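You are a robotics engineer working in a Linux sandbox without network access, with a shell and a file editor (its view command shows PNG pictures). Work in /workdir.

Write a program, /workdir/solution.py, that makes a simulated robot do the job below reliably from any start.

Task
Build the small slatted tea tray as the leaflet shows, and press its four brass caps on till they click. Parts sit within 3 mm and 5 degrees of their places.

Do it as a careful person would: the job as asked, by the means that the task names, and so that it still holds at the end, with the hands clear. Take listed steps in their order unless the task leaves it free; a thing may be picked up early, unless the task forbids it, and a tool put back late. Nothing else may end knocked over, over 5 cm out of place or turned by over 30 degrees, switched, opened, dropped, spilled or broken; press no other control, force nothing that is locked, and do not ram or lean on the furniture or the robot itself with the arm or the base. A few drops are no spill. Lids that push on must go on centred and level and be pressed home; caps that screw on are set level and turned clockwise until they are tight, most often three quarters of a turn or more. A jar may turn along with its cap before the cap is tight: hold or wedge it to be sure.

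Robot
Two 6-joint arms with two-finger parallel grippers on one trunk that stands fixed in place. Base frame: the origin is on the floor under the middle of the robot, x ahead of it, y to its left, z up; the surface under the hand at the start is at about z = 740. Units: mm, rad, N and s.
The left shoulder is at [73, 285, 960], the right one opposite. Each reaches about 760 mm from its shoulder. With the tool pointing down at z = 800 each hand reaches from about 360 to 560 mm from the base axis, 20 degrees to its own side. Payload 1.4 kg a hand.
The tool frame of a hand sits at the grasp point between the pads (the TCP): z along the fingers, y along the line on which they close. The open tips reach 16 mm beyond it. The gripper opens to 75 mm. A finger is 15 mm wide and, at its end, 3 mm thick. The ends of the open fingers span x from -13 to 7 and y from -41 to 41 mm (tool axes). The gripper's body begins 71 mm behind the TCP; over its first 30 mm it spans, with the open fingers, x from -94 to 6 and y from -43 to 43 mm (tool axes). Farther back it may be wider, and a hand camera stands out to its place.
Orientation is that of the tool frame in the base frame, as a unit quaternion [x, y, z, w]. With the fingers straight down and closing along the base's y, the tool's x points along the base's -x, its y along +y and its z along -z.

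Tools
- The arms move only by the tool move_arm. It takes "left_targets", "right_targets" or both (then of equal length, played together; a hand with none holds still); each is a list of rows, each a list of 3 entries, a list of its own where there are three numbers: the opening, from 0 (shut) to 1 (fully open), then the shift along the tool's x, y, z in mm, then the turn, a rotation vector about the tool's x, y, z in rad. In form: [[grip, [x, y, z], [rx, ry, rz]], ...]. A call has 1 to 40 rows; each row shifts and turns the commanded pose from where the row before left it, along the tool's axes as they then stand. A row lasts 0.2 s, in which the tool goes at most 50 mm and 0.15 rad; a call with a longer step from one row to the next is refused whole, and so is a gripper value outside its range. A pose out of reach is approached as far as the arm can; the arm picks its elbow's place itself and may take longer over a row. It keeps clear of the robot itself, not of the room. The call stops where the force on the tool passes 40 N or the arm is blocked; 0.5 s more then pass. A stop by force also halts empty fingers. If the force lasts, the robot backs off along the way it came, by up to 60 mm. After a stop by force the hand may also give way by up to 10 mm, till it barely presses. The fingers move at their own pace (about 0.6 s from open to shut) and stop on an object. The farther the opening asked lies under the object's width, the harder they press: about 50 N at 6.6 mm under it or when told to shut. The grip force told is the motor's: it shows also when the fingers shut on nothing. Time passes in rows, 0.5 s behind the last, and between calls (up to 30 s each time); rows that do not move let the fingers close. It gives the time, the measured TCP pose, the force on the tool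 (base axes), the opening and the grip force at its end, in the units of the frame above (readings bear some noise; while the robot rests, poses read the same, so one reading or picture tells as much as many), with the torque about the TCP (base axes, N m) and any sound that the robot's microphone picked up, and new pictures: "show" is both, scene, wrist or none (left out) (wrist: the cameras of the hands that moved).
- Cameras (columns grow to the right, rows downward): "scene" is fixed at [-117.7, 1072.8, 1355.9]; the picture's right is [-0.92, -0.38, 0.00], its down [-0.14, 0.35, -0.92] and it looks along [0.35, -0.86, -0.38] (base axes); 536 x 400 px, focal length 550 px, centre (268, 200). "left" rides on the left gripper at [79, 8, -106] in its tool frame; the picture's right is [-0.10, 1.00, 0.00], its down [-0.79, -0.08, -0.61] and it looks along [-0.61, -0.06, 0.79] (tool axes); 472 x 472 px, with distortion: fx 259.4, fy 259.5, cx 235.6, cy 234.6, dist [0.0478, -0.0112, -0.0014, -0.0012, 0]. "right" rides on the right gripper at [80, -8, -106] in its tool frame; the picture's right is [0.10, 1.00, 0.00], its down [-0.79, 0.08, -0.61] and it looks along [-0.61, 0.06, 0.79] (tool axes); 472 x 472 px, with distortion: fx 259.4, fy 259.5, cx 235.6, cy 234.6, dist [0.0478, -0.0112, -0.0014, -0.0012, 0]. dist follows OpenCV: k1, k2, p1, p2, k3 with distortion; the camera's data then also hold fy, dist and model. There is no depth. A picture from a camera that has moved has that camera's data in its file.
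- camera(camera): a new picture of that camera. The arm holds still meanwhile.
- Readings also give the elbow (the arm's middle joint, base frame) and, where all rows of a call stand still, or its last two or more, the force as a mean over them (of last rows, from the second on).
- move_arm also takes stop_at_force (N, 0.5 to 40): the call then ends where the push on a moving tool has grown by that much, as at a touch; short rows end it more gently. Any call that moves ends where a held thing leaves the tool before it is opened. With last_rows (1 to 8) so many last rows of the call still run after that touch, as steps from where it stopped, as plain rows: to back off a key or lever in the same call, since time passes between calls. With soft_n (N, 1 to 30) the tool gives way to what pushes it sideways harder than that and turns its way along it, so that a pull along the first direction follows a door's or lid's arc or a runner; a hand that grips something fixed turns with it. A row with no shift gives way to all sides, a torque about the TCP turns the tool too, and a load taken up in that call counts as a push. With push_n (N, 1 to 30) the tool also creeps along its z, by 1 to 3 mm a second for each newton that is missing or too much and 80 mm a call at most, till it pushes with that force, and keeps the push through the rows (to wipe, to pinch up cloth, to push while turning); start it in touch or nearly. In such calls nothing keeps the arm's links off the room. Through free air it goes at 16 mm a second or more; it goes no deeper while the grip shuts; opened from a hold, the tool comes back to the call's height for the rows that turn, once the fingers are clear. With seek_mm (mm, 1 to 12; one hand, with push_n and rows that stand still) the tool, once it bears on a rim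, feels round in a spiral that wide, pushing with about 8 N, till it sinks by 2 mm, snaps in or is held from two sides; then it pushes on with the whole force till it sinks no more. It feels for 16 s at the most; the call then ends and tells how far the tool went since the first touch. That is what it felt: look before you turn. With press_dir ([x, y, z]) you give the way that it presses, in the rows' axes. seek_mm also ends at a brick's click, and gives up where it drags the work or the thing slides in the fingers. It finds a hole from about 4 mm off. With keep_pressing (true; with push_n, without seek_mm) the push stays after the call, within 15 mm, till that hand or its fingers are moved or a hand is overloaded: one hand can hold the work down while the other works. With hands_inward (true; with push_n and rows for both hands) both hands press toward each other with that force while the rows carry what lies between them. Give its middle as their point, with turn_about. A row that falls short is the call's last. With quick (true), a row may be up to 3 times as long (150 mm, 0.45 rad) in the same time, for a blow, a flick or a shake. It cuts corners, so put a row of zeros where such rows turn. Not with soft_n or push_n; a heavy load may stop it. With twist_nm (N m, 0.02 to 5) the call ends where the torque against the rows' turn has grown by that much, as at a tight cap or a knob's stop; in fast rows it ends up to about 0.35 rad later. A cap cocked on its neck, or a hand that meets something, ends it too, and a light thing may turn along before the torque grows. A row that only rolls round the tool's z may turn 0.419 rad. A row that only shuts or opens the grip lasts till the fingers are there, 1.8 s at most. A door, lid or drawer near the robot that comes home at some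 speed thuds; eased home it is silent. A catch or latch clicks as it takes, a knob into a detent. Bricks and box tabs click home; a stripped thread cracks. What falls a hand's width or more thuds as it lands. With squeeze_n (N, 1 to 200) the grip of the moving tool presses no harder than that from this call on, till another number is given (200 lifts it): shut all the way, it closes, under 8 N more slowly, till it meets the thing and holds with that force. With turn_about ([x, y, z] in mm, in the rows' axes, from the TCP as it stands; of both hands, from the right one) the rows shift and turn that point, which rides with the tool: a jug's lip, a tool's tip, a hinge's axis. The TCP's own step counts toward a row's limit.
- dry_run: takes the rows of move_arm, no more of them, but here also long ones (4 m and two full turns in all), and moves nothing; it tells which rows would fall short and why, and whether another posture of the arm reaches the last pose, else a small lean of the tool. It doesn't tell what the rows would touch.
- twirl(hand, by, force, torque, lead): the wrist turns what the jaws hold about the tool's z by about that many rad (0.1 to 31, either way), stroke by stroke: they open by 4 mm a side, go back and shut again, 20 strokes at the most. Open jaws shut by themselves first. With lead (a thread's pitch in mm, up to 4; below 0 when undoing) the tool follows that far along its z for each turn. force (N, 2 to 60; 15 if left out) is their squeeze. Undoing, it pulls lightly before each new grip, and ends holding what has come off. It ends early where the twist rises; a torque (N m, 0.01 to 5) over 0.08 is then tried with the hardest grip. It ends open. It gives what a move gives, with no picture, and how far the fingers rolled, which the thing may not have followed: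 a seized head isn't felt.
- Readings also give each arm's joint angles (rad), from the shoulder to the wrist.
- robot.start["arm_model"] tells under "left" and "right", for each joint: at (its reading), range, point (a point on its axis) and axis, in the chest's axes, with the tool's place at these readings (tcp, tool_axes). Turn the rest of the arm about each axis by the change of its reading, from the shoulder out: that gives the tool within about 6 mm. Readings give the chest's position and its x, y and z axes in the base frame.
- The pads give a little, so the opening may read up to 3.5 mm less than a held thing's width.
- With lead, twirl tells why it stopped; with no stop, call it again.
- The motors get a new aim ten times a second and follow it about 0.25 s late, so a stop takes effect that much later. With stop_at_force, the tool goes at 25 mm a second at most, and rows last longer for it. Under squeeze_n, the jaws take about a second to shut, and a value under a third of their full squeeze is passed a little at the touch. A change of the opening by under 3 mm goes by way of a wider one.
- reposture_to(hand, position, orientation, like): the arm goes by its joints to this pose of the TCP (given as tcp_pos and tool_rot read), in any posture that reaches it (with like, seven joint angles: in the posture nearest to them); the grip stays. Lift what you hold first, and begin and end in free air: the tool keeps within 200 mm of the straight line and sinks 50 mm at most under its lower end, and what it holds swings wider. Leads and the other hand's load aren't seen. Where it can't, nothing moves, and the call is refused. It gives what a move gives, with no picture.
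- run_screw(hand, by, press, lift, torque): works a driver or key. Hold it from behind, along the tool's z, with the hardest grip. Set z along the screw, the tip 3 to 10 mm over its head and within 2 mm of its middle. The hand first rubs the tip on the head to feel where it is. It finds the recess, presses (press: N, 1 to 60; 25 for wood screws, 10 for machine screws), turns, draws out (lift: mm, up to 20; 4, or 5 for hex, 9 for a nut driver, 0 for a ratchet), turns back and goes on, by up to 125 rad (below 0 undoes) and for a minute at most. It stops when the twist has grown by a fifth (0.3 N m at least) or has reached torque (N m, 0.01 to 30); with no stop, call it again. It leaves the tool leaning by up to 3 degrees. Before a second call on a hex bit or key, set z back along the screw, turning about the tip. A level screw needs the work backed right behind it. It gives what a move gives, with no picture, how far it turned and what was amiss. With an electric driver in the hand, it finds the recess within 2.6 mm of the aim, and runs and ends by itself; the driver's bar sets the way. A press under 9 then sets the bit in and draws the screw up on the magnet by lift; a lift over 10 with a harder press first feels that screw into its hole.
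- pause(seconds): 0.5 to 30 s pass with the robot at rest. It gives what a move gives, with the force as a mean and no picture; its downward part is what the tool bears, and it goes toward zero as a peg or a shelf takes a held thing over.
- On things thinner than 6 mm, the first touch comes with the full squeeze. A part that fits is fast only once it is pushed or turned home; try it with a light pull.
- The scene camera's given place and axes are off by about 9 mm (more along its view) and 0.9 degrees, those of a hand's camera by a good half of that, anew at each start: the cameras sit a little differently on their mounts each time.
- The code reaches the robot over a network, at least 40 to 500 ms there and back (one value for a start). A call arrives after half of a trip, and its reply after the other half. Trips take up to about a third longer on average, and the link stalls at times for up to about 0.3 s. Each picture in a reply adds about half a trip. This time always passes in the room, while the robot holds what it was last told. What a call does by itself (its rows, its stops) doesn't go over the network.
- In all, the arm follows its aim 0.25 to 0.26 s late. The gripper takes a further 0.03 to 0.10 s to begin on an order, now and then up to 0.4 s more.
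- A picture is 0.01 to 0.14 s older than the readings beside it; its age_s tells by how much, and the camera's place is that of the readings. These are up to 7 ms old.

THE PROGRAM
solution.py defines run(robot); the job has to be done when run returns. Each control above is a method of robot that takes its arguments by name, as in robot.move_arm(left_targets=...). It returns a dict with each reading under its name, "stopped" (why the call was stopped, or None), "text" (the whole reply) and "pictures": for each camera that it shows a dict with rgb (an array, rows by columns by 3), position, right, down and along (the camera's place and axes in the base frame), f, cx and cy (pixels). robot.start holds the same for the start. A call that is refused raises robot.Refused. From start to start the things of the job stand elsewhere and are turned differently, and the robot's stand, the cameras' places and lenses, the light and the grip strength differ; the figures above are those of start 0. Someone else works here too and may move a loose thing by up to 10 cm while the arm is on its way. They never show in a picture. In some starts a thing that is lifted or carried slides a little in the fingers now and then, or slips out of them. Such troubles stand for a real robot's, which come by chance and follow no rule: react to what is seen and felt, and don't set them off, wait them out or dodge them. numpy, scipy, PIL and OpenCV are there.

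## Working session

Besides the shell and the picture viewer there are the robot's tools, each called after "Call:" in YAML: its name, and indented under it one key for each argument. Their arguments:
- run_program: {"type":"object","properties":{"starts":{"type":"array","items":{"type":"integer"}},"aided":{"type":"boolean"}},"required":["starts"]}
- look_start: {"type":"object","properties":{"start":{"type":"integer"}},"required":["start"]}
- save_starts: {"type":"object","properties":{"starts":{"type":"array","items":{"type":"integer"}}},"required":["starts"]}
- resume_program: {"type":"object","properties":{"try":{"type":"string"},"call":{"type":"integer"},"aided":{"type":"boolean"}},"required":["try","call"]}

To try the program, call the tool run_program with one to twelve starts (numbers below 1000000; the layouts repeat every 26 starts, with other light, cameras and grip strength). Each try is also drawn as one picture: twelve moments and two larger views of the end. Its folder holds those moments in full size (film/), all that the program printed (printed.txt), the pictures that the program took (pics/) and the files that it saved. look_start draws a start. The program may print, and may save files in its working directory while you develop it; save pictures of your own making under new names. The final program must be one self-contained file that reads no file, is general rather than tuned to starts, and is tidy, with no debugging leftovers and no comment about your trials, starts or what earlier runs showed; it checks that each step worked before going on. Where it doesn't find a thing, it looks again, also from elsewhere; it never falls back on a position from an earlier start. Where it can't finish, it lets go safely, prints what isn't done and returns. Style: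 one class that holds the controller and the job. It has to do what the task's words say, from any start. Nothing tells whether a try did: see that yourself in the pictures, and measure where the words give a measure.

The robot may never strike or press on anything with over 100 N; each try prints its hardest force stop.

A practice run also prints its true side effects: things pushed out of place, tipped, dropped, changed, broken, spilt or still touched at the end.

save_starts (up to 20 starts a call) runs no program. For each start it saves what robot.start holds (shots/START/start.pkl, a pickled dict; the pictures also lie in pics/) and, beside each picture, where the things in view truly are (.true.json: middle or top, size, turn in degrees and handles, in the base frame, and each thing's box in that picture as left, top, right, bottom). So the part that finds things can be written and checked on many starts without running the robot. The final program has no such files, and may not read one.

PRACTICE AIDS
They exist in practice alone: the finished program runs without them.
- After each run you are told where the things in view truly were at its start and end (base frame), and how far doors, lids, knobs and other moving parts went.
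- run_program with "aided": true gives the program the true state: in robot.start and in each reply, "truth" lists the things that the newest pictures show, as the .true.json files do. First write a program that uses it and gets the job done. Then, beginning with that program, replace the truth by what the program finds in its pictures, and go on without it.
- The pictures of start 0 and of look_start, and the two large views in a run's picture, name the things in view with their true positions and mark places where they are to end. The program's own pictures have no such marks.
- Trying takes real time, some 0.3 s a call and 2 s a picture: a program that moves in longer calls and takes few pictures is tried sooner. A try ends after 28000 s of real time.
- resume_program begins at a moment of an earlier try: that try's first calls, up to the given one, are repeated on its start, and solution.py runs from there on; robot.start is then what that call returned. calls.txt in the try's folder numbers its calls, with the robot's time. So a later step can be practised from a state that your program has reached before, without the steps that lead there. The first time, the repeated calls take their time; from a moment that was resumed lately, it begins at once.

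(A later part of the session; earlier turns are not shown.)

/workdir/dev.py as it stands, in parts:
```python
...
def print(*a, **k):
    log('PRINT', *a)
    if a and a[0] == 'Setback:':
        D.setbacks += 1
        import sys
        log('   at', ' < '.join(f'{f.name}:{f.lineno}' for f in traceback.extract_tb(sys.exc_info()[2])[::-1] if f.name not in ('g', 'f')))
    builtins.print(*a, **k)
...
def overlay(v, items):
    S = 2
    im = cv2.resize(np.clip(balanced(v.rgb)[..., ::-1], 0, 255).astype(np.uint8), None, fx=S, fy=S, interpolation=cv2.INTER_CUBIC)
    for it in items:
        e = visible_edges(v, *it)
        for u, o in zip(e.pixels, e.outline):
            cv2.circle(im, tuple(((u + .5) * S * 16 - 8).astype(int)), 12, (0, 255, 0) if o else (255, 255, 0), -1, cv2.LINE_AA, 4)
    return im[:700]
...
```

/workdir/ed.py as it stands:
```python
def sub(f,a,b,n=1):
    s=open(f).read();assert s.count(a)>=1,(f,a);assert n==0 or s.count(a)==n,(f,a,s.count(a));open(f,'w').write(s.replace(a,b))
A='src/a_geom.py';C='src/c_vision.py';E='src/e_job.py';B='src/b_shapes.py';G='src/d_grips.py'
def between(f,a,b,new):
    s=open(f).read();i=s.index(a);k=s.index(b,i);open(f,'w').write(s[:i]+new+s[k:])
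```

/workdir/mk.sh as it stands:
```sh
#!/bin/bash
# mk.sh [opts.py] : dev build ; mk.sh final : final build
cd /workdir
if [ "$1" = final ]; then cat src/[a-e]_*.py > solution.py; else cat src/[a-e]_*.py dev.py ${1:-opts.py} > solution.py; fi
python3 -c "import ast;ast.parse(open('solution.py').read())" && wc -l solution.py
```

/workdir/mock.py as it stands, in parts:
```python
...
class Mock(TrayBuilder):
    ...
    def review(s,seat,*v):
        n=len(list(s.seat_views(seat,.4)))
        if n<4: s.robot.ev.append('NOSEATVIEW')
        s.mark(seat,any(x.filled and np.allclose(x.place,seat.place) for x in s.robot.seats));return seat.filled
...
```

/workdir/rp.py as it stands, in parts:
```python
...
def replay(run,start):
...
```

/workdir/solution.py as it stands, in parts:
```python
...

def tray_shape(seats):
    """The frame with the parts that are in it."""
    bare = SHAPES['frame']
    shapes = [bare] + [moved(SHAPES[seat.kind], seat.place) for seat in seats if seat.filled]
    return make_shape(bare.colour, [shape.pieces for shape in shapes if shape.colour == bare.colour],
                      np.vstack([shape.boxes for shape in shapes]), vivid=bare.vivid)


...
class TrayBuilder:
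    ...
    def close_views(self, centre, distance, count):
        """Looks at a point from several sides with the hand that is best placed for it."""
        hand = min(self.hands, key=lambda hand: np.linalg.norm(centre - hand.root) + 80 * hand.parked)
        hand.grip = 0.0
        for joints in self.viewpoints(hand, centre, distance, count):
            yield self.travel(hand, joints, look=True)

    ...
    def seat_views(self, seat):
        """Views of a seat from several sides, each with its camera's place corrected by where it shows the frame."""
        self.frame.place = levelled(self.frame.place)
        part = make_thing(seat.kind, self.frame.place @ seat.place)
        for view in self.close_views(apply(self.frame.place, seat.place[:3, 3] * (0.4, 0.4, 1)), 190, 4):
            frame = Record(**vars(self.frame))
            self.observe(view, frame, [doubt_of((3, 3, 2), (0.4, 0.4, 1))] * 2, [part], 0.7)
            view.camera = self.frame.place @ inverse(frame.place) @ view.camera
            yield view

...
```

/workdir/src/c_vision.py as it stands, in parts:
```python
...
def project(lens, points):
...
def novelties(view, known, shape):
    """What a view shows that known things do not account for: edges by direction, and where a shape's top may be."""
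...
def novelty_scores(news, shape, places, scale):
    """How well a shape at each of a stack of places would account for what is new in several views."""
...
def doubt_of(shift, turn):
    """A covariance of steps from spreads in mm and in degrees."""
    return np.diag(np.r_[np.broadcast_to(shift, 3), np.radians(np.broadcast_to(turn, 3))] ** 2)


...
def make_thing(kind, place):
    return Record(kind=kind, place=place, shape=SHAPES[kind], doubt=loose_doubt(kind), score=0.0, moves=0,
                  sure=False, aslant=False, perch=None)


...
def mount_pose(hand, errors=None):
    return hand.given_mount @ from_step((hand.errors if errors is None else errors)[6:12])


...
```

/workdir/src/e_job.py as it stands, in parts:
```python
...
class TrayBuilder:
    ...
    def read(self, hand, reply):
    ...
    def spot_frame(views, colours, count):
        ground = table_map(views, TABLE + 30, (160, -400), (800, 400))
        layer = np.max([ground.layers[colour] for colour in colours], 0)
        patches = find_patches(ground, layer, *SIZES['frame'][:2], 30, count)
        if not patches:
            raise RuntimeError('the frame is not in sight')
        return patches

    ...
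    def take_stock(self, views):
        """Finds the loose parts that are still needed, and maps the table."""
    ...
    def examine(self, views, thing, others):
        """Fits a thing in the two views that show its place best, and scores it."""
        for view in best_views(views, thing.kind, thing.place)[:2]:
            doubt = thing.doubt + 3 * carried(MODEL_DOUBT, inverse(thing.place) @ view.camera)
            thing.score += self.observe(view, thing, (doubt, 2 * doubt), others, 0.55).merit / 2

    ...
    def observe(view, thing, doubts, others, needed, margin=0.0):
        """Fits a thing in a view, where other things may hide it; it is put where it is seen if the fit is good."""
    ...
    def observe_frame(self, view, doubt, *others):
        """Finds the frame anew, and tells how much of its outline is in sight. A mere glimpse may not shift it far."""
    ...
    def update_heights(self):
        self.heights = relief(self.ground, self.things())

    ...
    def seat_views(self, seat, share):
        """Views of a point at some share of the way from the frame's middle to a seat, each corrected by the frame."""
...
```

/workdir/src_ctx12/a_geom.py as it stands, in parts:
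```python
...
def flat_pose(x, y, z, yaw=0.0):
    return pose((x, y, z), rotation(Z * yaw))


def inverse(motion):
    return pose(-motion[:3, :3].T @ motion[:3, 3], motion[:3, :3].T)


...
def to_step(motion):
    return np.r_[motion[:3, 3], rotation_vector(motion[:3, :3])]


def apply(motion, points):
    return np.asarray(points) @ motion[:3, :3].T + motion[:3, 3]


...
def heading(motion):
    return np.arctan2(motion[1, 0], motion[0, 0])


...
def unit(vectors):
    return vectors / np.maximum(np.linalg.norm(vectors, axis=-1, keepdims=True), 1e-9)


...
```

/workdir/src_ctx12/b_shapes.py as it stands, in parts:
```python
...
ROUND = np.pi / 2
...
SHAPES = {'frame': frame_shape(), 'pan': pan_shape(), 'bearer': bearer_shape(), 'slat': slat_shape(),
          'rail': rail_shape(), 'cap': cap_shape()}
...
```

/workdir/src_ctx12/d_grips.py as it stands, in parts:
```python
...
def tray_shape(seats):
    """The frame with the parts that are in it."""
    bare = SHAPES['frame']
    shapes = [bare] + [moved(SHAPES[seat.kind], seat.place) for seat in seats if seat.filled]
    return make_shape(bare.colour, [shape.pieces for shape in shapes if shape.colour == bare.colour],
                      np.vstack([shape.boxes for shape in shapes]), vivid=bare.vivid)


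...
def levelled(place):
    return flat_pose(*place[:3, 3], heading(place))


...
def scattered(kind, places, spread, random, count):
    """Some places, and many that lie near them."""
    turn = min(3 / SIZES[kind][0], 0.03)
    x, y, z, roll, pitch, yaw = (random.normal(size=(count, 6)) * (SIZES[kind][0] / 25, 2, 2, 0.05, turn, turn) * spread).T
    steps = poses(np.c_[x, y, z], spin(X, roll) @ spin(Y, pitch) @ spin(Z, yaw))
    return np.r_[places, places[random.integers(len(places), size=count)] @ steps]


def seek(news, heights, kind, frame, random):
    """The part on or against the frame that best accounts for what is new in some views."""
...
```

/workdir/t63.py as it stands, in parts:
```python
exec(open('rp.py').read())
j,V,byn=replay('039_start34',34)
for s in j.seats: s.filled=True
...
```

View /workdir/v/a.png

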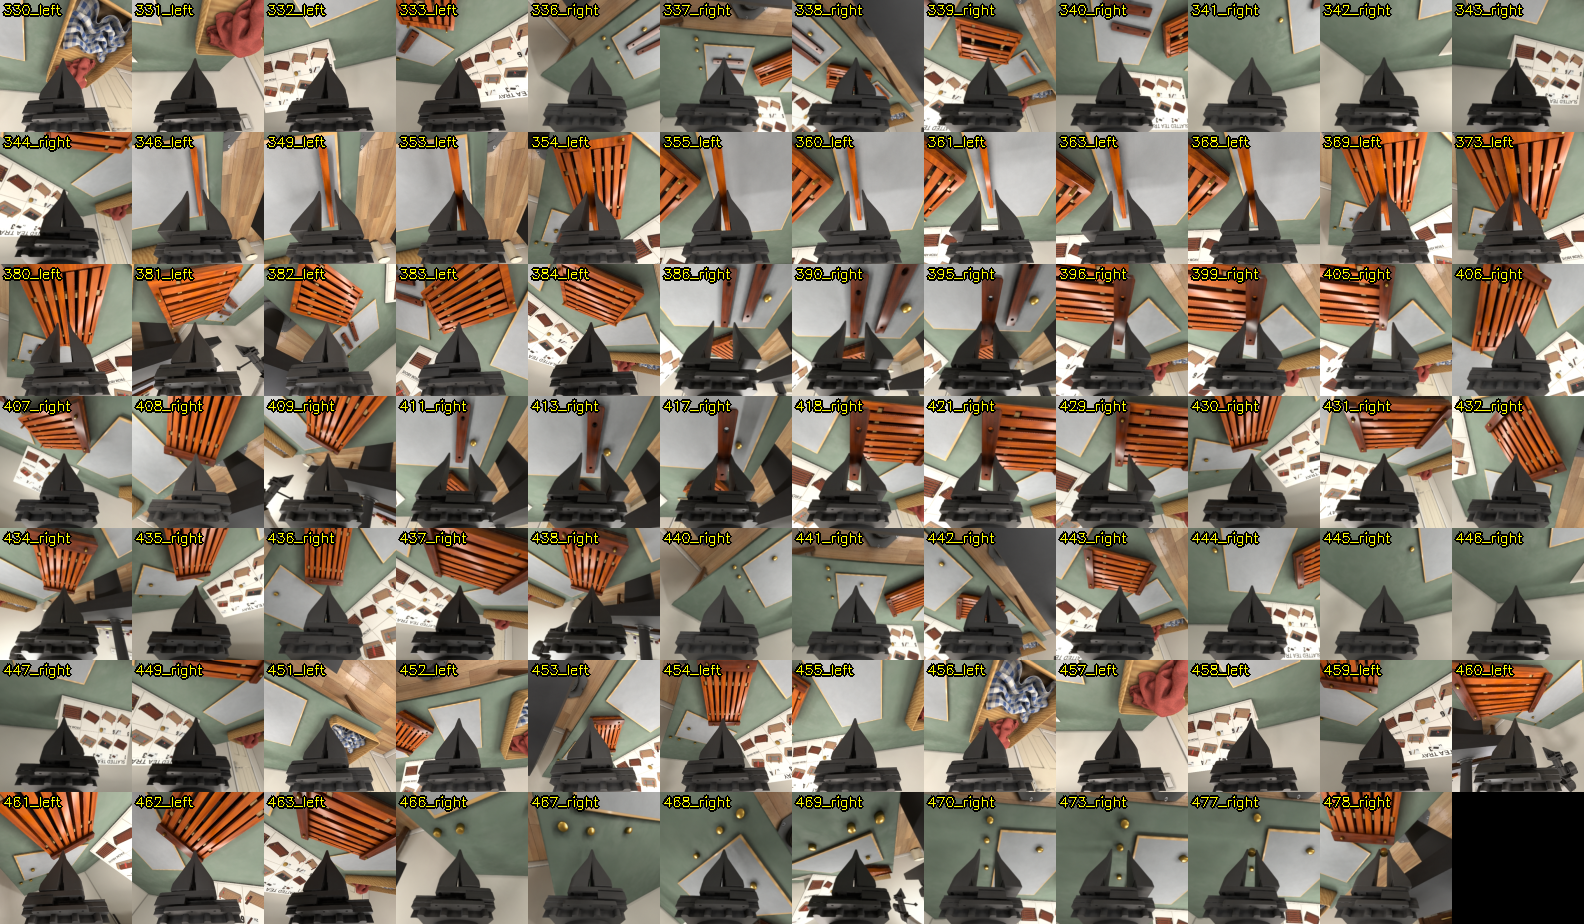

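```bash
cd /workdir && python3 - <<'E'
from ed import *
sub(C,"sure=False, aslant=False, perch=None)","sure=False, aslant=False, perch=None, lift=0.0)")
E
sed -n 296,338p src/c_vision.py; grep -n "def seek" -A26 src/*.py | cut -d- -f3- ; cat > t68.py <<'E'
exec(open('rp.py').read())
j,V,byn=replay('039_start34',34)
j.take_stock(j.first); j.parts=[]
v=V(405,34)
for s in j.seats[:10]: s.filled=True
j.frame.shape=tray_shape(j.seats);j.update_heights()
j.observe_frame(v,doubt_of((3,3,2),(.4,.4,1)))
ims=[]
for idx,ns in ((9,(406,407,408,409)),(10,(430,431,432,434)),(10,(435,436,437,438)),(10,(460,461,462,463))):
    seat=j.seats[idx]
    for i,s in enumerate(j.seats): s.filled=i<idx
    j.frame.shape=tray_shape(j.seats);j.update_heights()
    j.close_views=lambda *a:(V(n) for n in ns)
    views,frame,shape=list(j.seat_views(seat,.4)),j.frame.place,SHAPES[seat.kind]
    known=[make_thing('frame',frame)]+[make_thing(o.kind,frame@o.place) for o in j.seats if o.filled]
    news=[novelties(v,known,shape) for v in views]
    stray=seek(news,j.heights,'rail',frame,j.random)
    P=scattered('rail',(frame@seat.place)[None],0.2,j.random,300)
    sc=novelty_scores(news,shape,P,.8)
    print(ns,'home',sc.max().round(2),[novelty_scores([n],shape,P,.8).max().round(2) for n in news],'stray',round(stray.score,2),(inverse(frame)@stray.place)[:3,3].round())
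    ims.append(np.hstack([overlay(v,[(shape,inverse(v.camera)@P[sc.argmax()])])[:600] for v in views]))
cv2.imwrite('v/a.png',cv2.resize(np.vstack(ims),None,fx=.45,fy=.45,interpolation=cv2.INTER_AREA))
E
python3 t68.py
```

```text
def novelties(view, known, shape):
    """What a view shows that known things do not account for: edges by direction, and where a shape's top may be."""
    layers = np.array(picture_layers(view, ('edges', 0)))
    top = picture_layers(view, (shape.colour, 0))
    if shape.bar:
        top = top / 2 - 0.25 - layers.max(0)
    else:
        top = top * ~np.any([silhouette(view, thing) & (thing.shape.colour == shape.colour) for thing in known], 0) - 0.7
    for thing in known:
        edges = visible_edges(view, thing.shape, inverse(view.camera) @ thing.place, blockers_of(thing, known))
        ends = edges.pixels[:, None] + edges.normal[:, None, ::-1] * [(4, -4), (-4, 4)]
        for direction, layer in enumerate(layers):
            alike = (direction_of(edges.normal) - direction + 2) % 8 < 5
            cv2.polylines(layer, list(np.round(ends[alike]).astype(np.int32)), False, 0, 4)
    return Record(view=view, layers=np.r_[layers, top[None]] * view.free)


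def novelty_scores(news, shape, places, scale):
    """How well a shape at each of a stack of places would account for what is new in several views."""
    rim = shape.pieces[(shape.pieces[:, 8] > 0.3) & (shape.pieces[:, 11] > 3 * shape.bar)]
    rim = rim[::len(rim) // 40 + 1]
    points = np.float32(np.r_[rim[:, :3], rim[:, :3] + rim[:, 3:6], rim[:, :3] - 4 * unit(rim[:, 6:9] * (1, 1, 0))])
    scores = 0
    for new in news:
        *edges, top = [blurred(layer, scale) for layer in new.layers]
        pixels = project(new.view.lens, riding(np.float32(inverse(new.view.camera) @ places), points))
        on, ahead, inner = np.split(pixels, 3, 1)
        on[..., 1] = np.clip(on[..., 1], 0, len(top) - 1) + (direction_of(ahead - on) + 4) % 8 * len(top)
        scores += (sample(np.vstack(edges), on) * (1 + scale / 3) + sample(top, inner)).mean(1) / len(news)
    return scores


def doubt_of(shift, turn):
    """A covariance of steps from spreads in mm and in degrees."""
    return np.diag(np.r_[np.broadcast_to(shift, 3), np.radians(np.broadcast_to(turn, 3))] ** 2)


def loose_doubt(kind):
    """How well the place of a loose part is known before a close look; it is taken to rest on the table or a board."""
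    return doubt_of((5, 4, 2.5), (1, 0.25, min(520 / SIZES[kind][0], 12)))

src/d_grips.py:252:def seek(news, heights, kind, frame, random):
    """The part on or against the frame that best accounts for what is new in some views."""
    x, y, yaw = random.uniform((-160, -120, -np.pi), (160, 120, np.pi), (32000, 3)).T
    crowd = resting(heights, kind, levelled(frame) @ poses(np.c_[x, y, 0 * x], spin(Z, yaw)))
    for scale, spread in ((3, 0), (3, 1.5), (1.6, 1), (1.6, 0.6), (0.8, 0.4), (0.8, 0.2)):
        crowd = scattered(kind, crowd, spread, random, 8000 if spread else 0)
        line = riding(crowd, np.outer(np.linspace(-0.5, 0.5, 11) * SIZES[kind][0], X))
        touching = (np.abs(apply(inverse(frame), line)[..., :2]) < (118, 80)).all(2).any(1)
        crowd = crowd[touching & (np.median(line[..., 2] - cells(heights, heights.fine, line), 1) > -6)]
        scores = novelty_scores(news, SHAPES[kind], crowd, scale)
        crowd = crowd[np.argsort(-scores)[:200]]
    part = make_thing(kind, crowd[0])
    part.score, part.perch, part.aslant = scores.max(), inverse(frame) @ part.place, True
    part.doubt = doubt_of((SIZES[kind][0] / 30 + 1, 1.5, 2), (3, 1, 1))
    return part


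def level_spots(ground, taken, kind, room, random, count=180):
    """Places, well spread, where a part would lie flat on the table or on a board, clear of the cells that are taken."""
    length, width, _ = SIZES[kind]
    x, y, yaw = random.uniform((STAND_FRONT + 40, -450, -np.pi), (580, 450, np.pi), (20000, 3)).T[..., None]
    along, across = np.reshape(np.meshgrid(*[np.linspace(-size / 2, size / 2, int(size / 12) + 2)
                                             for size in (length, width)]), (2, -1))
    points = np.stack([x + along * np.cos(yaw) - across * np.sin(yaw), y + along * np.sin(yaw) + across * np.cos(yaw)], -1)
    boards = cv2.blur(ground.boards.astype(np.float32), (11, 11))
    under = cells(ground, boards, points)
    level = (under.min(1) > 0.99) | (under.max(1) < 0.01)
(406, 407, 408, 409) home 0.21 [np.float32(0.21), np.float32(0.24), np.float32(0.37), np.float32(0.13)] stray 0.21 [106.  -1.  44.]
(430, 431, 432, 434) home 0.17 [np.float32(0.27), np.float32(-0.22), np.float32(0.42), np.float32(0.57)] stray 0.26 [-104.   -3.   41.]
(435, 436, 437, 438) home 0.13 [np.float32(0.18), np.float32(-0.09), np.float32(0.04), np.float32(0.54)] stray 0.26 [-105.    2.   44.]
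(460, 461, 462, 463) home 0.23 [np.float32(0.48), np.float32(0.24), np.float32(0.26), np.float32(0.36)] stray 0.31 [-106.    2.   46.]
```

View /workdir/v/a.png

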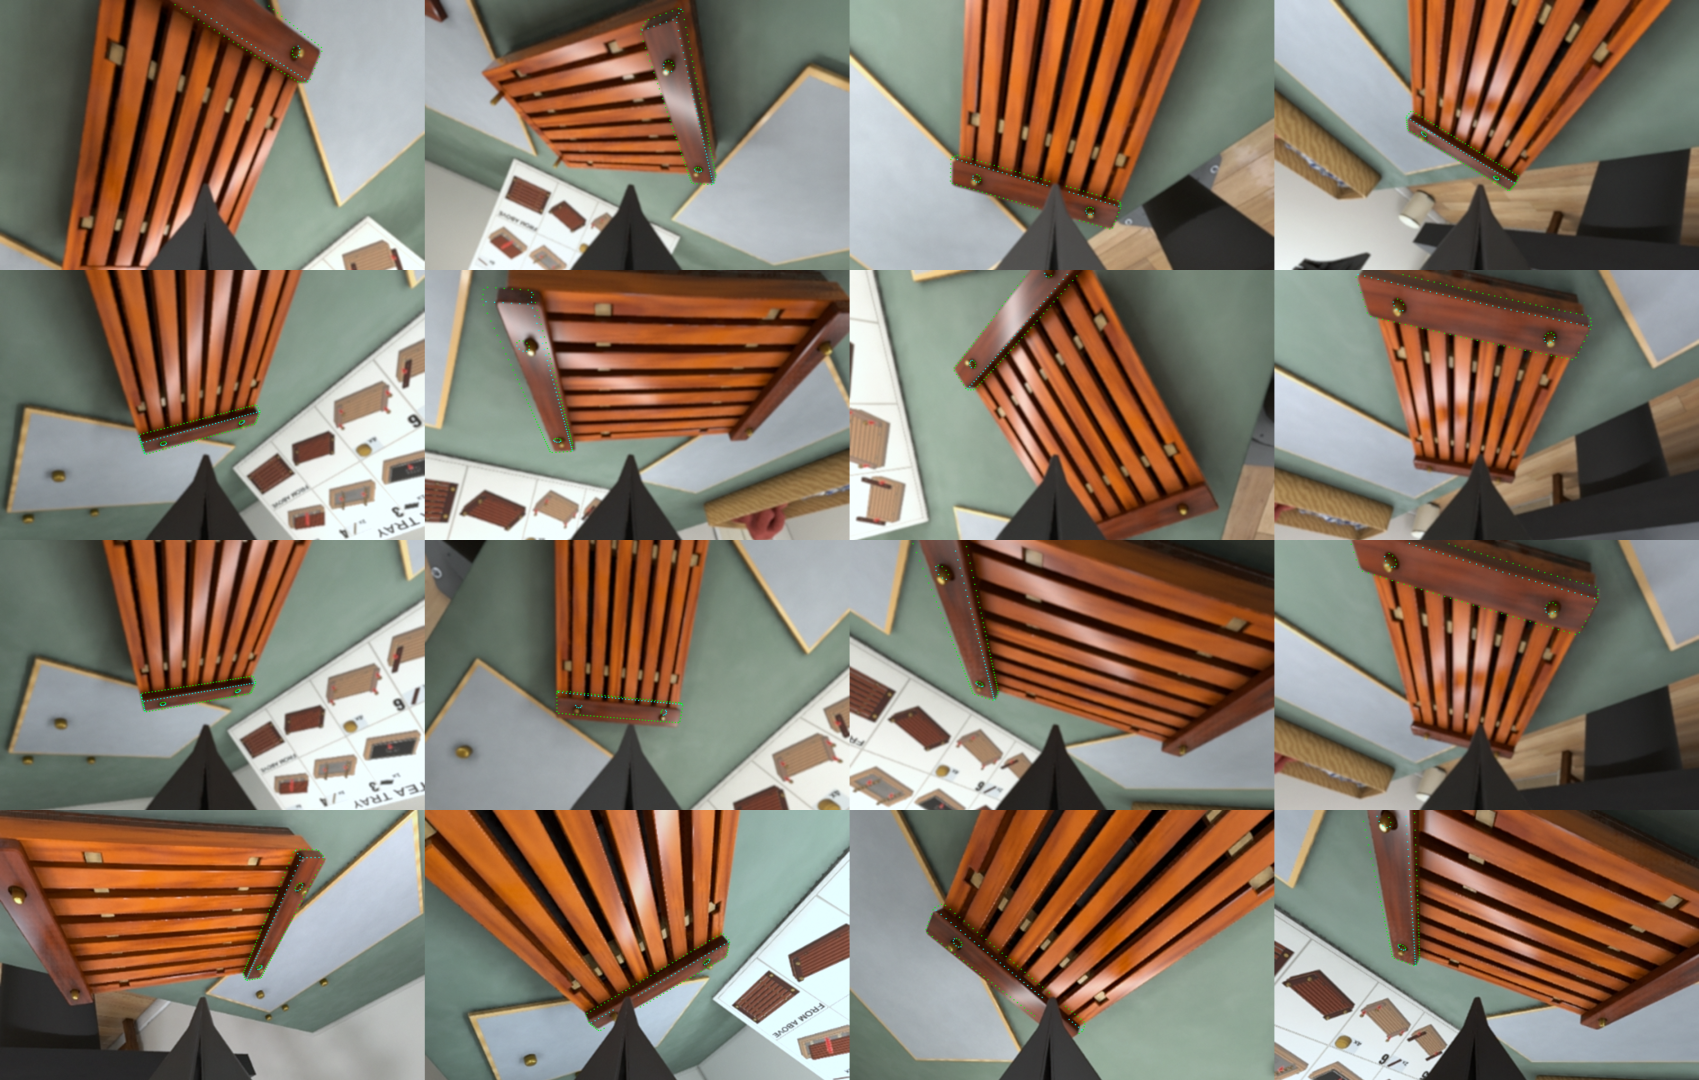

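```bash
cd /workdir && cat > t69.py <<'E'
exec(open('rp.py').read())
j,V,byn=replay('039_start34',34)
j.take_stock(j.first); j.parts=[]
print([h.errors.round(3) for h in j.hands])
def shape(k):
    for i,s in enumerate(j.seats): s.filled=i<k
    j.frame.shape=tray_shape(j.seats)
shape(10);v=V(429,34);j.observe_frame(v,doubt_of((3,3,2),(.4,.4,1)),make_thing('rail',j.frame.place@j.seats[10].place));j.frame.place=levelled(j.frame.place)
print(j.frame.place[:3,3],np.degrees(heading(j.frame.place)))
ims=[]
for n in (430,431,432,434,435,436,437,438,460,461,462,463):
    r=[]
    for k,ds in ((10,[doubt_of((3,3,2),(.4,.4,1))]*2),(11,[doubt_of((3,3,2),(.4,.4,1))]*2),(10,[doubt_of((3,3,2),(.4,.4,1)),doubt_of((4,4,3),(1,1,1.5))])):
        shape(k);v=V(n);fr=Record(**vars(j.frame))
        f=j.observe(v,fr,ds,[make_thing('rail',j.frame.place@j.seats[10].place)] if k==10 else [],0.0)
        d=to_step(inverse(j.frame.place)@fr.place)
        r.append(f'{f.merit:.2f} {f.seen:.0f} {d[:3].round(1)} {np.degrees(d[3:]).round(1)}')
        if k==11: ims.append(overlay(v,[(fr.shape,f.place)])[:600])
    print(n,' | '.join(r))
cv2.imwrite('v/a.png',cv2.resize(np.vstack([np.hstack(ims[i:i+4]) for i in (0,4,8)]),None,fx=.45,fy=.45,interpolation=cv2.INTER_AREA))
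E
python3 t69.py
```

```text
[array([-0.  ,  0.  ,  0.01,  0.  ,  0.03, -0.09,  4.76, -0.8 ,  0.67, -0.01,  0.  , -0.  , -1.25, -0.18, -0.24,  0.01, -0.01]), array([-0.01,  0.  ,  0.  ,  0.03,  0.05,  0.01,  3.12,  1.83, -1.82,  0.  ,  0.  ,  0.01,  1.33,  0.22, -0.41, -0.01, -0.01])]
[402.06   3.   743.75] 124.36332486001255
430 0.82 392 [ 1.9  0.4 -1.8] [ 0.7 -0.3  0.2] | 0.81 443 [ 4.3  0.2 -2.1] [ 0.4 -0.3  0.1] | 0.82 392 [ 1.9  0.4 -1.8] [ 0.7 -0.3  0.2]
431 0.86 447 [-3.7  1.3 -0.3] [ 0.6 -0.3  0.6] | 0.78 537 [ 1.1 -2.3 -3.5] [-0.3  0.1  0.3] | 0.86 447 [-3.7  1.3 -0.3] [ 0.6 -0.3  0.6]
432 0.81 576 [ 2.1 -1.3 -2.7] [ 0.1 -0.1  0.3] | 0.80 651 [ 2.2 -1.4 -2.9] [-0.  -0.4  0.4] | 0.81 576 [ 2.1 -1.3 -2.7] [ 0.1 -0.1  0.3]
434 0.82 482 [ 2.  -1.1 -2.9] [0.7 0.  0.3] | 0.80 571 [ 2.2 -1.2 -3. ] [ 0.5 -0.   0.3] | 0.82 482 [ 2.  -1.1 -2.9] [0.7 0.  0.3]
435 0.82 404 [-1.2  0.3 -1.9] [ 0.9 -0.3  0.2] | 0.81 448 [ 3.9  0.  -2.1] [ 0.6 -0.4  0.2] | 0.82 404 [-1.2  0.3 -1.9] [ 0.9 -0.3  0.2]
436 0.81 472 [ 6.6 -0.4 -2.2] [0.8 0.1 0.2] | 0.81 565 [ 2.  -0.5 -2.2] [0.7 0.  0.2] | 0.81 472 [ 6.6 -0.4 -2.2] [0.8 0.1 0.2]
437 0.86 424 [-1.   1.9  0.2] [0.7 0.1 0.1] | 0.83 486 [ 1.6 -2.3 -3. ] [-0.4  0.1  0. ] | 0.86 424 [-1.   1.9  0.2] [0.7 0.1 0.1]
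438 0.83 476 [ 1.5 -0.7 -3. ] [ 1.2 -0.   0.3] | 0.80 557 [ 2.1 -1.  -3.4] [ 0.8 -0.1  0.3] | 0.83 476 [ 1.5 -0.7 -3. ] [ 1.2 -0.   0.3]
460 0.93 498 [ 2.7 -0.4 -4.7] [0.3 0.1 0.3] | 0.93 559 [ 2.5 -0.7 -4.4] [0.1 0.1 0.2] | 0.93 498 [ 2.7 -0.4 -4.7] [0.3 0.1 0.3]
461 0.88 376 [ 1.   0.2 -2.5] [0.9 0.1 0.3] | 0.86 429 [ 1.6  0.1 -2.5] [ 0.7 -0.1  0.3] | 0.88 376 [ 1.   0.2 -2.5] [0.9 0.1 0.3]
462 0.87 414 [ 3.  -1.4 -2. ] [ 0.9 -0.1  0.1] | 0.87 471 [ 1.7 -1.6 -2.1] [ 0.6 -0.   0. ] | 0.87 414 [ 3.  -1.4 -2. ] [ 0.9 -0.1  0.1]
463 0.89 421 [ 0.4  1.1 -1.6] [0.5 0.  0.3] | 0.86 497 [ 1.8 -0.9 -3.2] [-0.1 -0.1  0.4] | 0.89 421 [ 0.4  1.1 -1.6] [0.5 0.  0.3]
```

```bash
cd /workdir && cat > t70.py <<'E'
import sys
exec(open('rp.py').read())
run,start=sys.argv[1],int(sys.argv[2])
j,V,byn=replay(run,start)
j.take_stock(j.first); j.parts=[]
ns=[n for n in sorted(byn) if n>max(v.n for v in j.first)+4]
def shut(n):
    v=V(n);tip=project(v.lens,apply(inverse(mount_pose(v.hand)),[(0,0,-9)]))[0].astype(int)
    g=v.rgb[tip[1]-2:tip[1]+3,tip[0]-14:tip[0]+15].astype(float);tip=project(v.lens,apply(inverse(mount_pose(v.hand)),[(0,0,-25)]))[0].astype(int)
    g=np.r_[g.reshape(-1,3),v.rgb[tip[1]-2:tip[1]+3,np.r_[tip[0]-20:tip[0]-6,tip[0]+6:tip[0]+20]].reshape(-1,3)]
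    return g.max()<125 and (g.max(1)-g.min(1)).max()<24
S={n:shut(n) for n in ns};groups=[];cur=[]
for n in ns:
    if S[n]: cur.append(n)
    else:
        if cur: groups.append(cur)
        cur=[]
def shape(k):
    for i,s in enumerate(j.seats): s.filled=i<k
    j.frame.shape=tray_shape(j.seats)
def home(k,g,mode):
    seat=j.seats[k];frame=j.frame.place;part=make_thing(seat.kind,frame@seat.place);views=[]
    for n in g:
        v=V(n);shape(k+mode);fr=Record(**vars(j.frame))
        j.observe(v,fr,[doubt_of((3,3,2),(.4,.4,1))]*2,[] if mode else [part],0.7);v.camera=frame@inverse(fr.place)@v.camera;views.append(v)
    shape(k);known=[make_thing('frame',frame)]+[make_thing(o.kind,frame@o.place) for o in j.seats if o.filled]
    news=[novelties(v,known,SHAPES[seat.kind]) for v in views]
    return round(float(novelty_scores(news,SHAPES[seat.kind],scattered(seat.kind,(frame@seat.place)[None],0.2,j.random,300),.8).max()),2)
k=0;out=[]
for g in groups:
    if len(g)<4 or k>10: continue
    g=g[:4];vs=[V(n) for n in g];shape(k);best=None
    try: cands=j.spot_frame(vs,['red','tan','black'],1)
    except RuntimeError: continue
    last=heading(j.frame.place)
    for x,y,yaw in [(*j.frame.place[:2,3],last)]+cands:
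        fr=make_thing('frame',flat_pose(x,y,740,last+(yaw-last+ROUND)%np.pi-ROUND));fr.shape=j.frame.shape;j.examine(vs,fr,[])
        if best is None or fr.score>best.score+.05: best=fr
    if best.score<.62: continue
    j.frame.place=levelled(best.place);j.frame.place[2,3]=740
    if k<11:
        # parts of a kind may have gone in turned about: try both ends
        r=[home(k,g,m) for m in (0,1)]
        neg=[home(k+1,g,m) for m in (0,1)] if k<10 else None
        print(run,g[0],j.seats[k].kind,k,'POS',r,'NEG',j.seats[k+1].kind,neg,flush=True)
        if max(r)>.2: k+=1
E
for p in "039_start34 34" "039_start37 37" "039_start32 32" "039_start36 36" "038_start41 41" "038_start30 30" "038_start38 38" "037_start14 14" "037_start16 16" "037_start21 21"; do echo $p; done | timeout 560 xargs -P2 -L1 python3 t70.py > v/t70.txt 2>&1; sort -s -k1,1 v/t70.txt | awk '{r=$1; $1=""; if(r!=p){printf "\n%s:",r;p=r}; printf "%s;",$0}' | sed 's/POS//g;s/NEG/|/g;s/  */ /g' | cut -c1-900
```

```text
037_start16: 168 pan 0 [-0.36, -0.35] | bearer [-0.57, -0.56]; 196 pan 0 [-0.07, -0.07] | bearer [0.0, 0.0]; 239 pan 0 [-0.07, -0.07] | bearer [-0.0, -0.0]; 439 pan 0 [0.2, 0.19] | bearer [0.14, 0.14]; 660 pan 0 [-0.14, -0.15] | bearer [-0.11, -0.11]; 689 pan 0 [-0.14, -0.14] | bearer [-0.11, -0.12]; 741 pan 0 [-0.15, -0.15] | bearer [-0.1, -0.1]; 759 pan 0 [-0.21, -0.21] | bearer [0.07, 0.06]; 821 pan 0 [-0.11, -0.11] | bearer [-0.15, -0.15]; 844 pan 0 [-0.08, -0.08] | bearer [-0.02, -0.02];
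037_start21: 76 pan 0 [0.08, 0.07] | bearer [-0.29, -0.29]; 187 pan 0 [0.56, 0.56] | bearer [0.52, 0.51]; 234 bearer 1 [0.49, 0.49] | bearer [0.66, 0.66]; 308 bearer 2 [0.13, 0.13] | slat [0.61, 0.6]; 361 bearer 2 [-0.08, -0.08] | slat [0.65, 0.65]; 432 bearer 2 [-0.06, -0.05] | slat [0.52, 0.53]; 499 bearer 2 [-0.0, -0.0] | slat [-0.01, -0.01];
038_start30: 168 pan 0 [0.52, 0.52] | bearer [0.88, 0.88]; 212 bearer 1 [0.86, 0.87] | bearer [0.24, 0.24]; 257 bearer 2 [-0.09, -0.09] | slat [-0.15, -0.15]; 271 bearer 2 [-0.29, -0.29] | slat [-0.01, -0.0]; 340 bearer 2 [0.66, 0.66] | slat [0.81, 0.79]; 364 slat 3 [0.57, 0.59] | slat [0.69, 0.68]; 482 slat 4 [0.78, 0.79] | slat [0.81, 0.81]; 531 slat 5 [0.53, 0.54] | slat [0.58, 0.59];
038_start41: 153 pan 0 [-0.26, -0.27] | bearer [-0.4, -0.4];
039_start32: 77 pan 0 [0.1, 0.1] | bearer [-0.17, -0.16]; 410 pan 0 [-0.12, -0.12] | bearer [-0.0, -0.0];
039_start34: 77 pan 0 [0.12, 0.12] | bearer [-0.19, -0.19]; 138 pan 0 [0.6, 0.59] | bearer [0.9, 0.89]; 188 bearer 1 [0.72, 0.73] | bearer [0.81, 0.81]; 310 bearer 2 [0.06, 0.07] | slat [0.68, 0.7]; 381 bearer 2 [-0.05, -0.06] | slat [0.67, 0.67]; 435 bearer 2 [-0.3, -0.3] | slat [0.47, 0.47]; 518 bearer 2 [-0.09, -0.09] | slat [-0.03, -0.02]; 580 bearer 2 [-0.24, -0.24] | slat [0.26, 0.27]; 603 bearer 2 [-0.21, -0.21] | slat [0.51, 0.52];
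039_start36: 76 pan 0 [0.07, 0.07] | bearer [-0.21, -0.21]; 95 pan 0 [0.52, 0.52] | bearer [-0.51, -0.51]; 191 bearer 1 [0.55, 0.55] | bearer [0.72, 0.72]; 268 bearer 2 [0.29, 0.29] | slat [0.55, 0.55]; 296 slat 3 [0.6, 0.6] | slat [0.72, 0.72]; 349 slat 4 [0.67, 0.68] | slat [0.65, 0.66]; 376 slat 5 [0.48, 0.49] | slat [0.5, 0.51]; 432 slat 6 [-0.04, -0.04] | slat [0.01, 0.01]; 448 slat 6 [-0.0, -0.0] | slat [0.01, 0.02]; 491 slat 6 [0.1, 0.09] | slat [0.16, 0.17];
039_start37: 76 pan 0 [0.11, 0.11] | bearer [-0.2, -0.2]; 137 pan 0 [0.49, 0.49] | bearer [0.79, 0.79]; 163 bearer 1 [0.33, 0.33] | bearer [-0.25, -0.25]; 187 bearer 2 [0.86, 0.86] | slat [-0.04, -0.04]; 232 slat 3 [0.66, 0.66] | slat [-0.22, -0.22]; 259 slat 4 [0.67, 0.69] | slat [-0.26, -0.24]; 313 slat 5 [0.51, 0.51] | slat [0.71, 0.72]; 364 slat 6 [0.74, 0.73] | slat [0.71, 0.71]; 406 slat 7 [0.64, 0.62] | slat [0.53, 0.53]; 464 slat 8 [-0.0, -0.0] | rail [0.0, 0.01]; 538 slat 8 [0.0, 0.01] | rail [-0.0, -0.0]; 559 slat 8 [0.09, 0.09] | rail [-0.01, 0.11]; 580 slat 8 [0.01, 0.01] | rail [0.01, 0.02]; 605 slat 8 [0.33, 0.33] | rail [0.11, 0.11]; 654 rail 9 [0.23, 0.25] | rail [0.12, 0.26];
```

```bash
cd /workdir && cat > t71.py <<'E'
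import sys
exec(open('rp.py').read())
run,start=sys.argv[1],int(sys.argv[2])
j,V,byn=replay(run,start)
ns=[n for n in sorted(byn) if n>max(v.n for v in j.first)+4]
def shape(k):
    for i,s in enumerate(j.seats): s.filled=i<k
    j.frame.shape=tray_shape(j.seats)
R={}
for n in ns:
    v=V(n);R[n]=(v.camera[:3,3],v.hand.tool[:3,:3]@unit(np.array([-.28,0,.96])))
groups=[];i=0
while i<len(ns)-3:
    g=ns[i:i+4];A=sum(np.eye(3)-np.outer(R[n][1],R[n][1]) for n in g);b=sum((np.eye(3)-np.outer(R[n][1],R[n][1]))@R[n][0] for n in g)
    p=np.linalg.lstsq(A,b,rcond=None)[0];res=max(np.linalg.norm(np.cross(p-R[n][0],R[n][1])) for n in g)
    if res<16 and min(np.linalg.norm(p-R[n][0]) for n in g)>170 and 735<p[2]<815: groups.append((g,p));i+=4
    else: i+=1
def home(k,g,mode,kk):
    seat=j.seats[k];frame=j.frame.place;part=make_thing(seat.kind,frame@seat.place);views=[]
    for n in g:
        v=V(n);shape(kk);seat.filled=bool(mode);j.frame.shape=tray_shape(j.seats);fr=Record(**vars(j.frame))
        j.observe(v,fr,[doubt_of((3,3,2),(.4,.4,1))]*2,[] if mode else [part],0.7);v.camera=frame@inverse(fr.place)@v.camera;views.append(v)
    shape(kk);known=[make_thing('frame',frame)]+[make_thing(o.kind,frame@o.place) for o in j.seats if o.filled]
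    news=[novelties(v,known,SHAPES[seat.kind]) for v in views]
    return round(float(novelty_scores(news,SHAPES[seat.kind],scattered(seat.kind,(frame@seat.place)[None],0.2,j.random,300),.8).max()),2)
rows=[]
for g,p in groups[-16:]:
    vs=[V(n) for n in g];shape(9);best=None;last=heading(j.frame.place)
    for x,y,yaw in [(*j.frame.place[:2,3],last)]+j.spot_frame(vs,['red','tan','black'],1):
        fr=make_thing('frame',flat_pose(x,y,740,last+(yaw-last+ROUND)%np.pi-ROUND));fr.shape=j.frame.shape;j.examine(vs,fr,[])
        if best is None or fr.score>best.score+.05: best=fr
    if best.score<.62: continue
    j.frame.place=levelled(best.place);j.frame.place[2,3]=740
    q=apply(inverse(j.frame.place),p)
    if abs(q[0])<15 and abs(q[1])<12 and q[2]>22: print(run,g[0],'slat',q.round(),'NEG',[home(9,g,m,9) for m in (0,1)],[home(10,g,m,9) for m in (0,1)])
    elif abs(q[1])<10 and q[0]>33: print(run,g[0],'rail1',q.round(),'POS',[home(9,g,m,9) for m in (0,1)],'NEG',[home(10,g,m,10) for m in (0,1)])
    elif abs(q[1])<10 and q[0]<-33: print(run,g[0],'rail2',q.round(),'POS',[home(10,g,m,10) for m in (0,1)])
E
for p in "039_start34 34" "039_start37 37" "039_start32 32" "039_start36 36" "038_start41 41" "038_start30 30" "038_start38 38" "037_start14 14" "037_start16 16" "037_start21 21"; do echo $p; done | timeout 560 xargs -P2 -L1 python3 t71.py > v/t71.txt 2>&1; sort -s -k1,1 v/t71.txt | sed 's/  */ /g' | cut -c1-120
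```

```text
 ~~~~~~~~~~~~^^^^^^^^^^^^^^^^^^^^^^^^^^^^
 for x,y,yaw in [(*j.frame.place[:2,3],last)]+j.spot_frame(vs,['red','tan','black'],1):
 File "/workdir/t71.py", line 29, in <module>
 File "<string>", line 257, in spot_frame
038_start30 411 slat [-1. 6. 43.] NEG [-0.09, -0.08] [-0.3, -0.3]
038_start30 456 slat [-2. -4. 43.] NEG [-0.18, -0.09] [-0.29, -0.29]
038_start30 482 slat [-1. 5. 46.] NEG [-0.17, -0.17] [-0.31, -0.31]
038_start30 506 rail1 [42. 0. 50.] POS [0.32, 0.33] NEG [-0.2, -0.2]
038_start30 531 rail2 [-47. 2. 55.] POS [0.26, 0.36]
038_start38 295 slat [ 0. 11. 29.] NEG [-0.11, -0.11] [-0.17, -0.13]
038_start38 321 slat [ 0. -5. 30.] NEG [-0.11, -0.13] [-0.22, -0.21]
038_start38 349 slat [-1. 1. 31.] NEG [-0.1, -0.08] [-0.26, -0.24]
038_start38 372 rail1 [46. -2. 46.] POS [0.34, 0.42] NEG [-0.2, -0.18]
038_start38 398 rail2 [-43. 1. 47.] POS [0.3, 0.33]
038_start41 399 slat [-4. 9. 26.] NEG [-0.3, -0.28] [-0.22, -0.19]
038_start41 444 slat [-0. -5. 26.] NEG [-0.28, -0.26] [-0.3, -0.19]
038_start41 474 slat [-3. 3. 27.] NEG [-0.32, -0.28] [-0.22, -0.22]
038_start41 498 rail1 [43. -1. 39.] POS [0.45, 0.45] NEG [-0.13, -0.13]
038_start41 523 rail2 [-39. -0. 40.] POS [0.46, 0.45]
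039_start32 282 slat [-1. -4. 35.] NEG [-0.24, -0.23] [-0.11, -0.11]
039_start32 331 slat [ 0. 5. 33.] NEG [-0.27, -0.27] [-0.22, -0.21]
039_start32 357 rail1 [44. -1. 54.] POS [0.16, 0.3] NEG [-0.13, -0.13]
039_start32 381 rail2 [-35. -2. 46.] POS [0.33, 0.36]
039_start34 287 slat [-1. 7. 34.] NEG [-0.15, -0.12] [-0.22, -0.22]
039_start34 310 slat [-2. -7. 34.] NEG [-0.17, -0.14] [-0.27, -0.26]
039_start34 381 slat [ 1. -1. 36.] NEG [-0.22, -0.01] [-0.26, -0.27]
039_start34 406 rail1 [44. -0. 47.] POS [0.14, 0.25] NEG [-0.1, -0.1]
039_start34 430 rail2 [-43. 1. 50.] POS [0.17, 0.36]
039_start34 435 rail2 [-43. 2. 51.] POS [0.25, 0.34]
039_start34 460 rail2 [-39. -6. 44.] POS [0.26, 0.37]
039_start37 284 slat [ -6. -12. 40.] NEG [-0.19, -0.19] [-0.18, -0.18]
039_start37 363 slat [-6. -0. 34.] NEG [-0.22, -0.22] [-0.2, -0.2]
039_start37 406 rail1 [47. -4. 57.] POS [0.4, 0.45] NEG [-0.14, -0.14]
039_start37 410 rail1 [41. -3. 57.] POS [0.31, 0.35] NEG [-0.16, -0.16]
039_start37 433 rail2 [-46. -4. 57.] POS [0.39, 0.37]
RuntimeError: the frame is not in sight
Traceback (most recent call last):
```

```bash
cd /workdir && python3 - <<'E'
from ed import *
sub(G,'''def tray_shape(seats):
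    """The frame with the parts that are in it."""
''','''def tray_shape(seats, expected=None):
    """The frame with the parts that are in it, and perhaps that of one more seat."""
''')
sub(G,"for seat in seats if seat.filled]\n    return make_shape","for seat in seats if seat.filled or seat is expected]\n    return make_shape")
sub(E,'''        part = make_thing(seat.kind, self.frame.place @ seat.place)
        for view in self.close_views(''','''        shape = tray_shape(self.seats, seat)
        for view in self.close_views(''')
sub(E,'''            frame = Record(**vars(self.frame))
            self.observe(view, frame, [doubt_of((3, 3, 2), (0.4, 0.4, 1))] * 2, [part], 0.7)
''','''            frame = Record(**{**vars(self.frame), 'shape': shape})
            self.observe(view, frame, [doubt_of((3, 3, 2), (0.4, 0.4, 1))] * 2, [], 0.62)
''')
E
./mk.sh final && cp solution.py final_v3.py && awk 'length>130' solution.py | wc -l; diff final_v2.py final_v3.py | grep '^>' | cut -c1-150; cat > t72.py <<'E'
exec(open('rp.py').read())
j,V,byn=replay('039_start34',34)
j.take_stock(j.first); j.parts=[]
j.observe_frame(V(405,34),doubt_of((3,3,2),(.4,.4,1)))
for idx,ns in ((8,(310,311,312,313)),(9,(381,382,383,384)),(9,(406,407,408,409)),(10,(406,407,408,409)),(10,(430,431,432,434)),(10,(435,436,437,438)),(13,(571,572,573,574)),(13,(574,575,576,577)),(13,(430,431,432,434))):
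    for i,s in enumerate(j.seats): s.filled=i<idx
    j.frame.shape=tray_shape(j.seats);j.update_heights();j.parts=[]
    seat=j.seats[idx];seat.clicked=seat.kind=='cap'
    j.close_views=lambda *a:(V(n) for n in ns if n in byn)
    print(idx,seat.kind,ns,j.review(seat),seat.filled,[(p.kind,round(p.score,2),p.perch[:3,3].round()) for p in j.parts])
E
python3 t72.py & timeout 200 python3 mock.py 13 2>&1 | tail -3 | cut -c1-300; wait
```

```text
2188 solution.py
0
>             'gleam': ramp(yellow, 0.2, 0.32) * ramp(warm, -0.07, -0.02) * ramp(warm - 0.2 * yellow, 0.25, 0.15),
>     """How much of a cap's dome, if one were at this place, shows as gleaming brass (0 to 1); grazing views don't count."""
>     place = inverse(view.camera) @ place
>     ring = apply(place, circle(0, 0, 13.1, 4.5, 16))
>     if np.abs(ring[:, :2]).max() > ring[0, 2] or place[:3, 2] @ unit(place[:3, 3]) > -0.55:
>         return 0.0
>     return sample(picture_layers(view, ('gleam', 0)) * view.free, project(view.lens, ring)[None]).mean()
>                   sure=False, aslant=False, perch=None, lift=0.0)
> def tray_shape(seats, expected=None):
>     """The frame with the parts that are in it, and perhaps that of one more seat."""
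>     shapes = [bare] + [moved(SHAPES[seat.kind], seat.place) for seat in seats if seat.filled or seat is expected]
>                       grip=1.0, held=None, too_low=False, parked=False, landings=0)
>         hand.too_low = tips < (2.2 if part.kind == 'cap' else -0.5)
>         return found.good and steady and not hand.too_low and tips < SIZES[part.kind][2] - 3
>             tool = raised(grasping_pose(part.place, plan.tool), part.lift)
>         """Takes a part up; tells whether it sits in the fingers as it should. After a low grip the next aims higher."""
>         well = self.observe_held(self.rise(hand, 50, look=True))
>         plan.part.lift += 2.0 * (hand.too_low and plan.part.kind == 'cap')
>         return well and abs(hand.hold[1, 2]) < 0.1 and hand.width < plan.width + 0.3
>     def seat_views(self, seat, share):
>         """Views of a point at some share of the way from the frame's middle to a seat, each corrected by the frame."""
>         shape = tray_shape(self.seats, seat)
>         for view in self.close_views(apply(self.frame.place, seat.place[:3, 3] * (share, share, 1)), 190, 4):
>             frame = Record(**{**vars(self.frame), 'shape': shape})
>             self.observe(view, frame, [doubt_of((3, 3, 2), (0.4, 0.4, 1))] * 2, [], 0.62)
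>             views = chain(views, self.seat_views(seat, 1.0), self.seat_views(seat, 0.7))
>             seat.clicked = any(dome_shown(view, self.frame.place @ seat.place) > 0.55 for view in views)
>         views, frame, shape = list(self.seat_views(seat, 0.4)), self.frame.place, SHAPES[seat.kind]
13 1563s 516c 34cpu (19, 'sR') pR bL bL sL sL sL sL sL sR rL rR cL cR cR cR DROP52 | Setback: the cap is not seen at its seat Setback: no hand can take a cap to its seat Setback: no hand can take a cap to its seat
8 slat (310, 311, 312, 313) False False []
9 rail (381, 382, 383, 384) False False []
9 rail (406, 407, 408, 409) True True []
10 rail (406, 407, 408, 409) False False []
10 rail (430, 431, 432, 434) True True []
10 rail (435, 436, 437, 438) True True []
13 cap (571, 572, 573, 574) True True []
13 cap (574, 575, 576, 577) True True []
13 cap (430, 431, 432, 434) False False []
```

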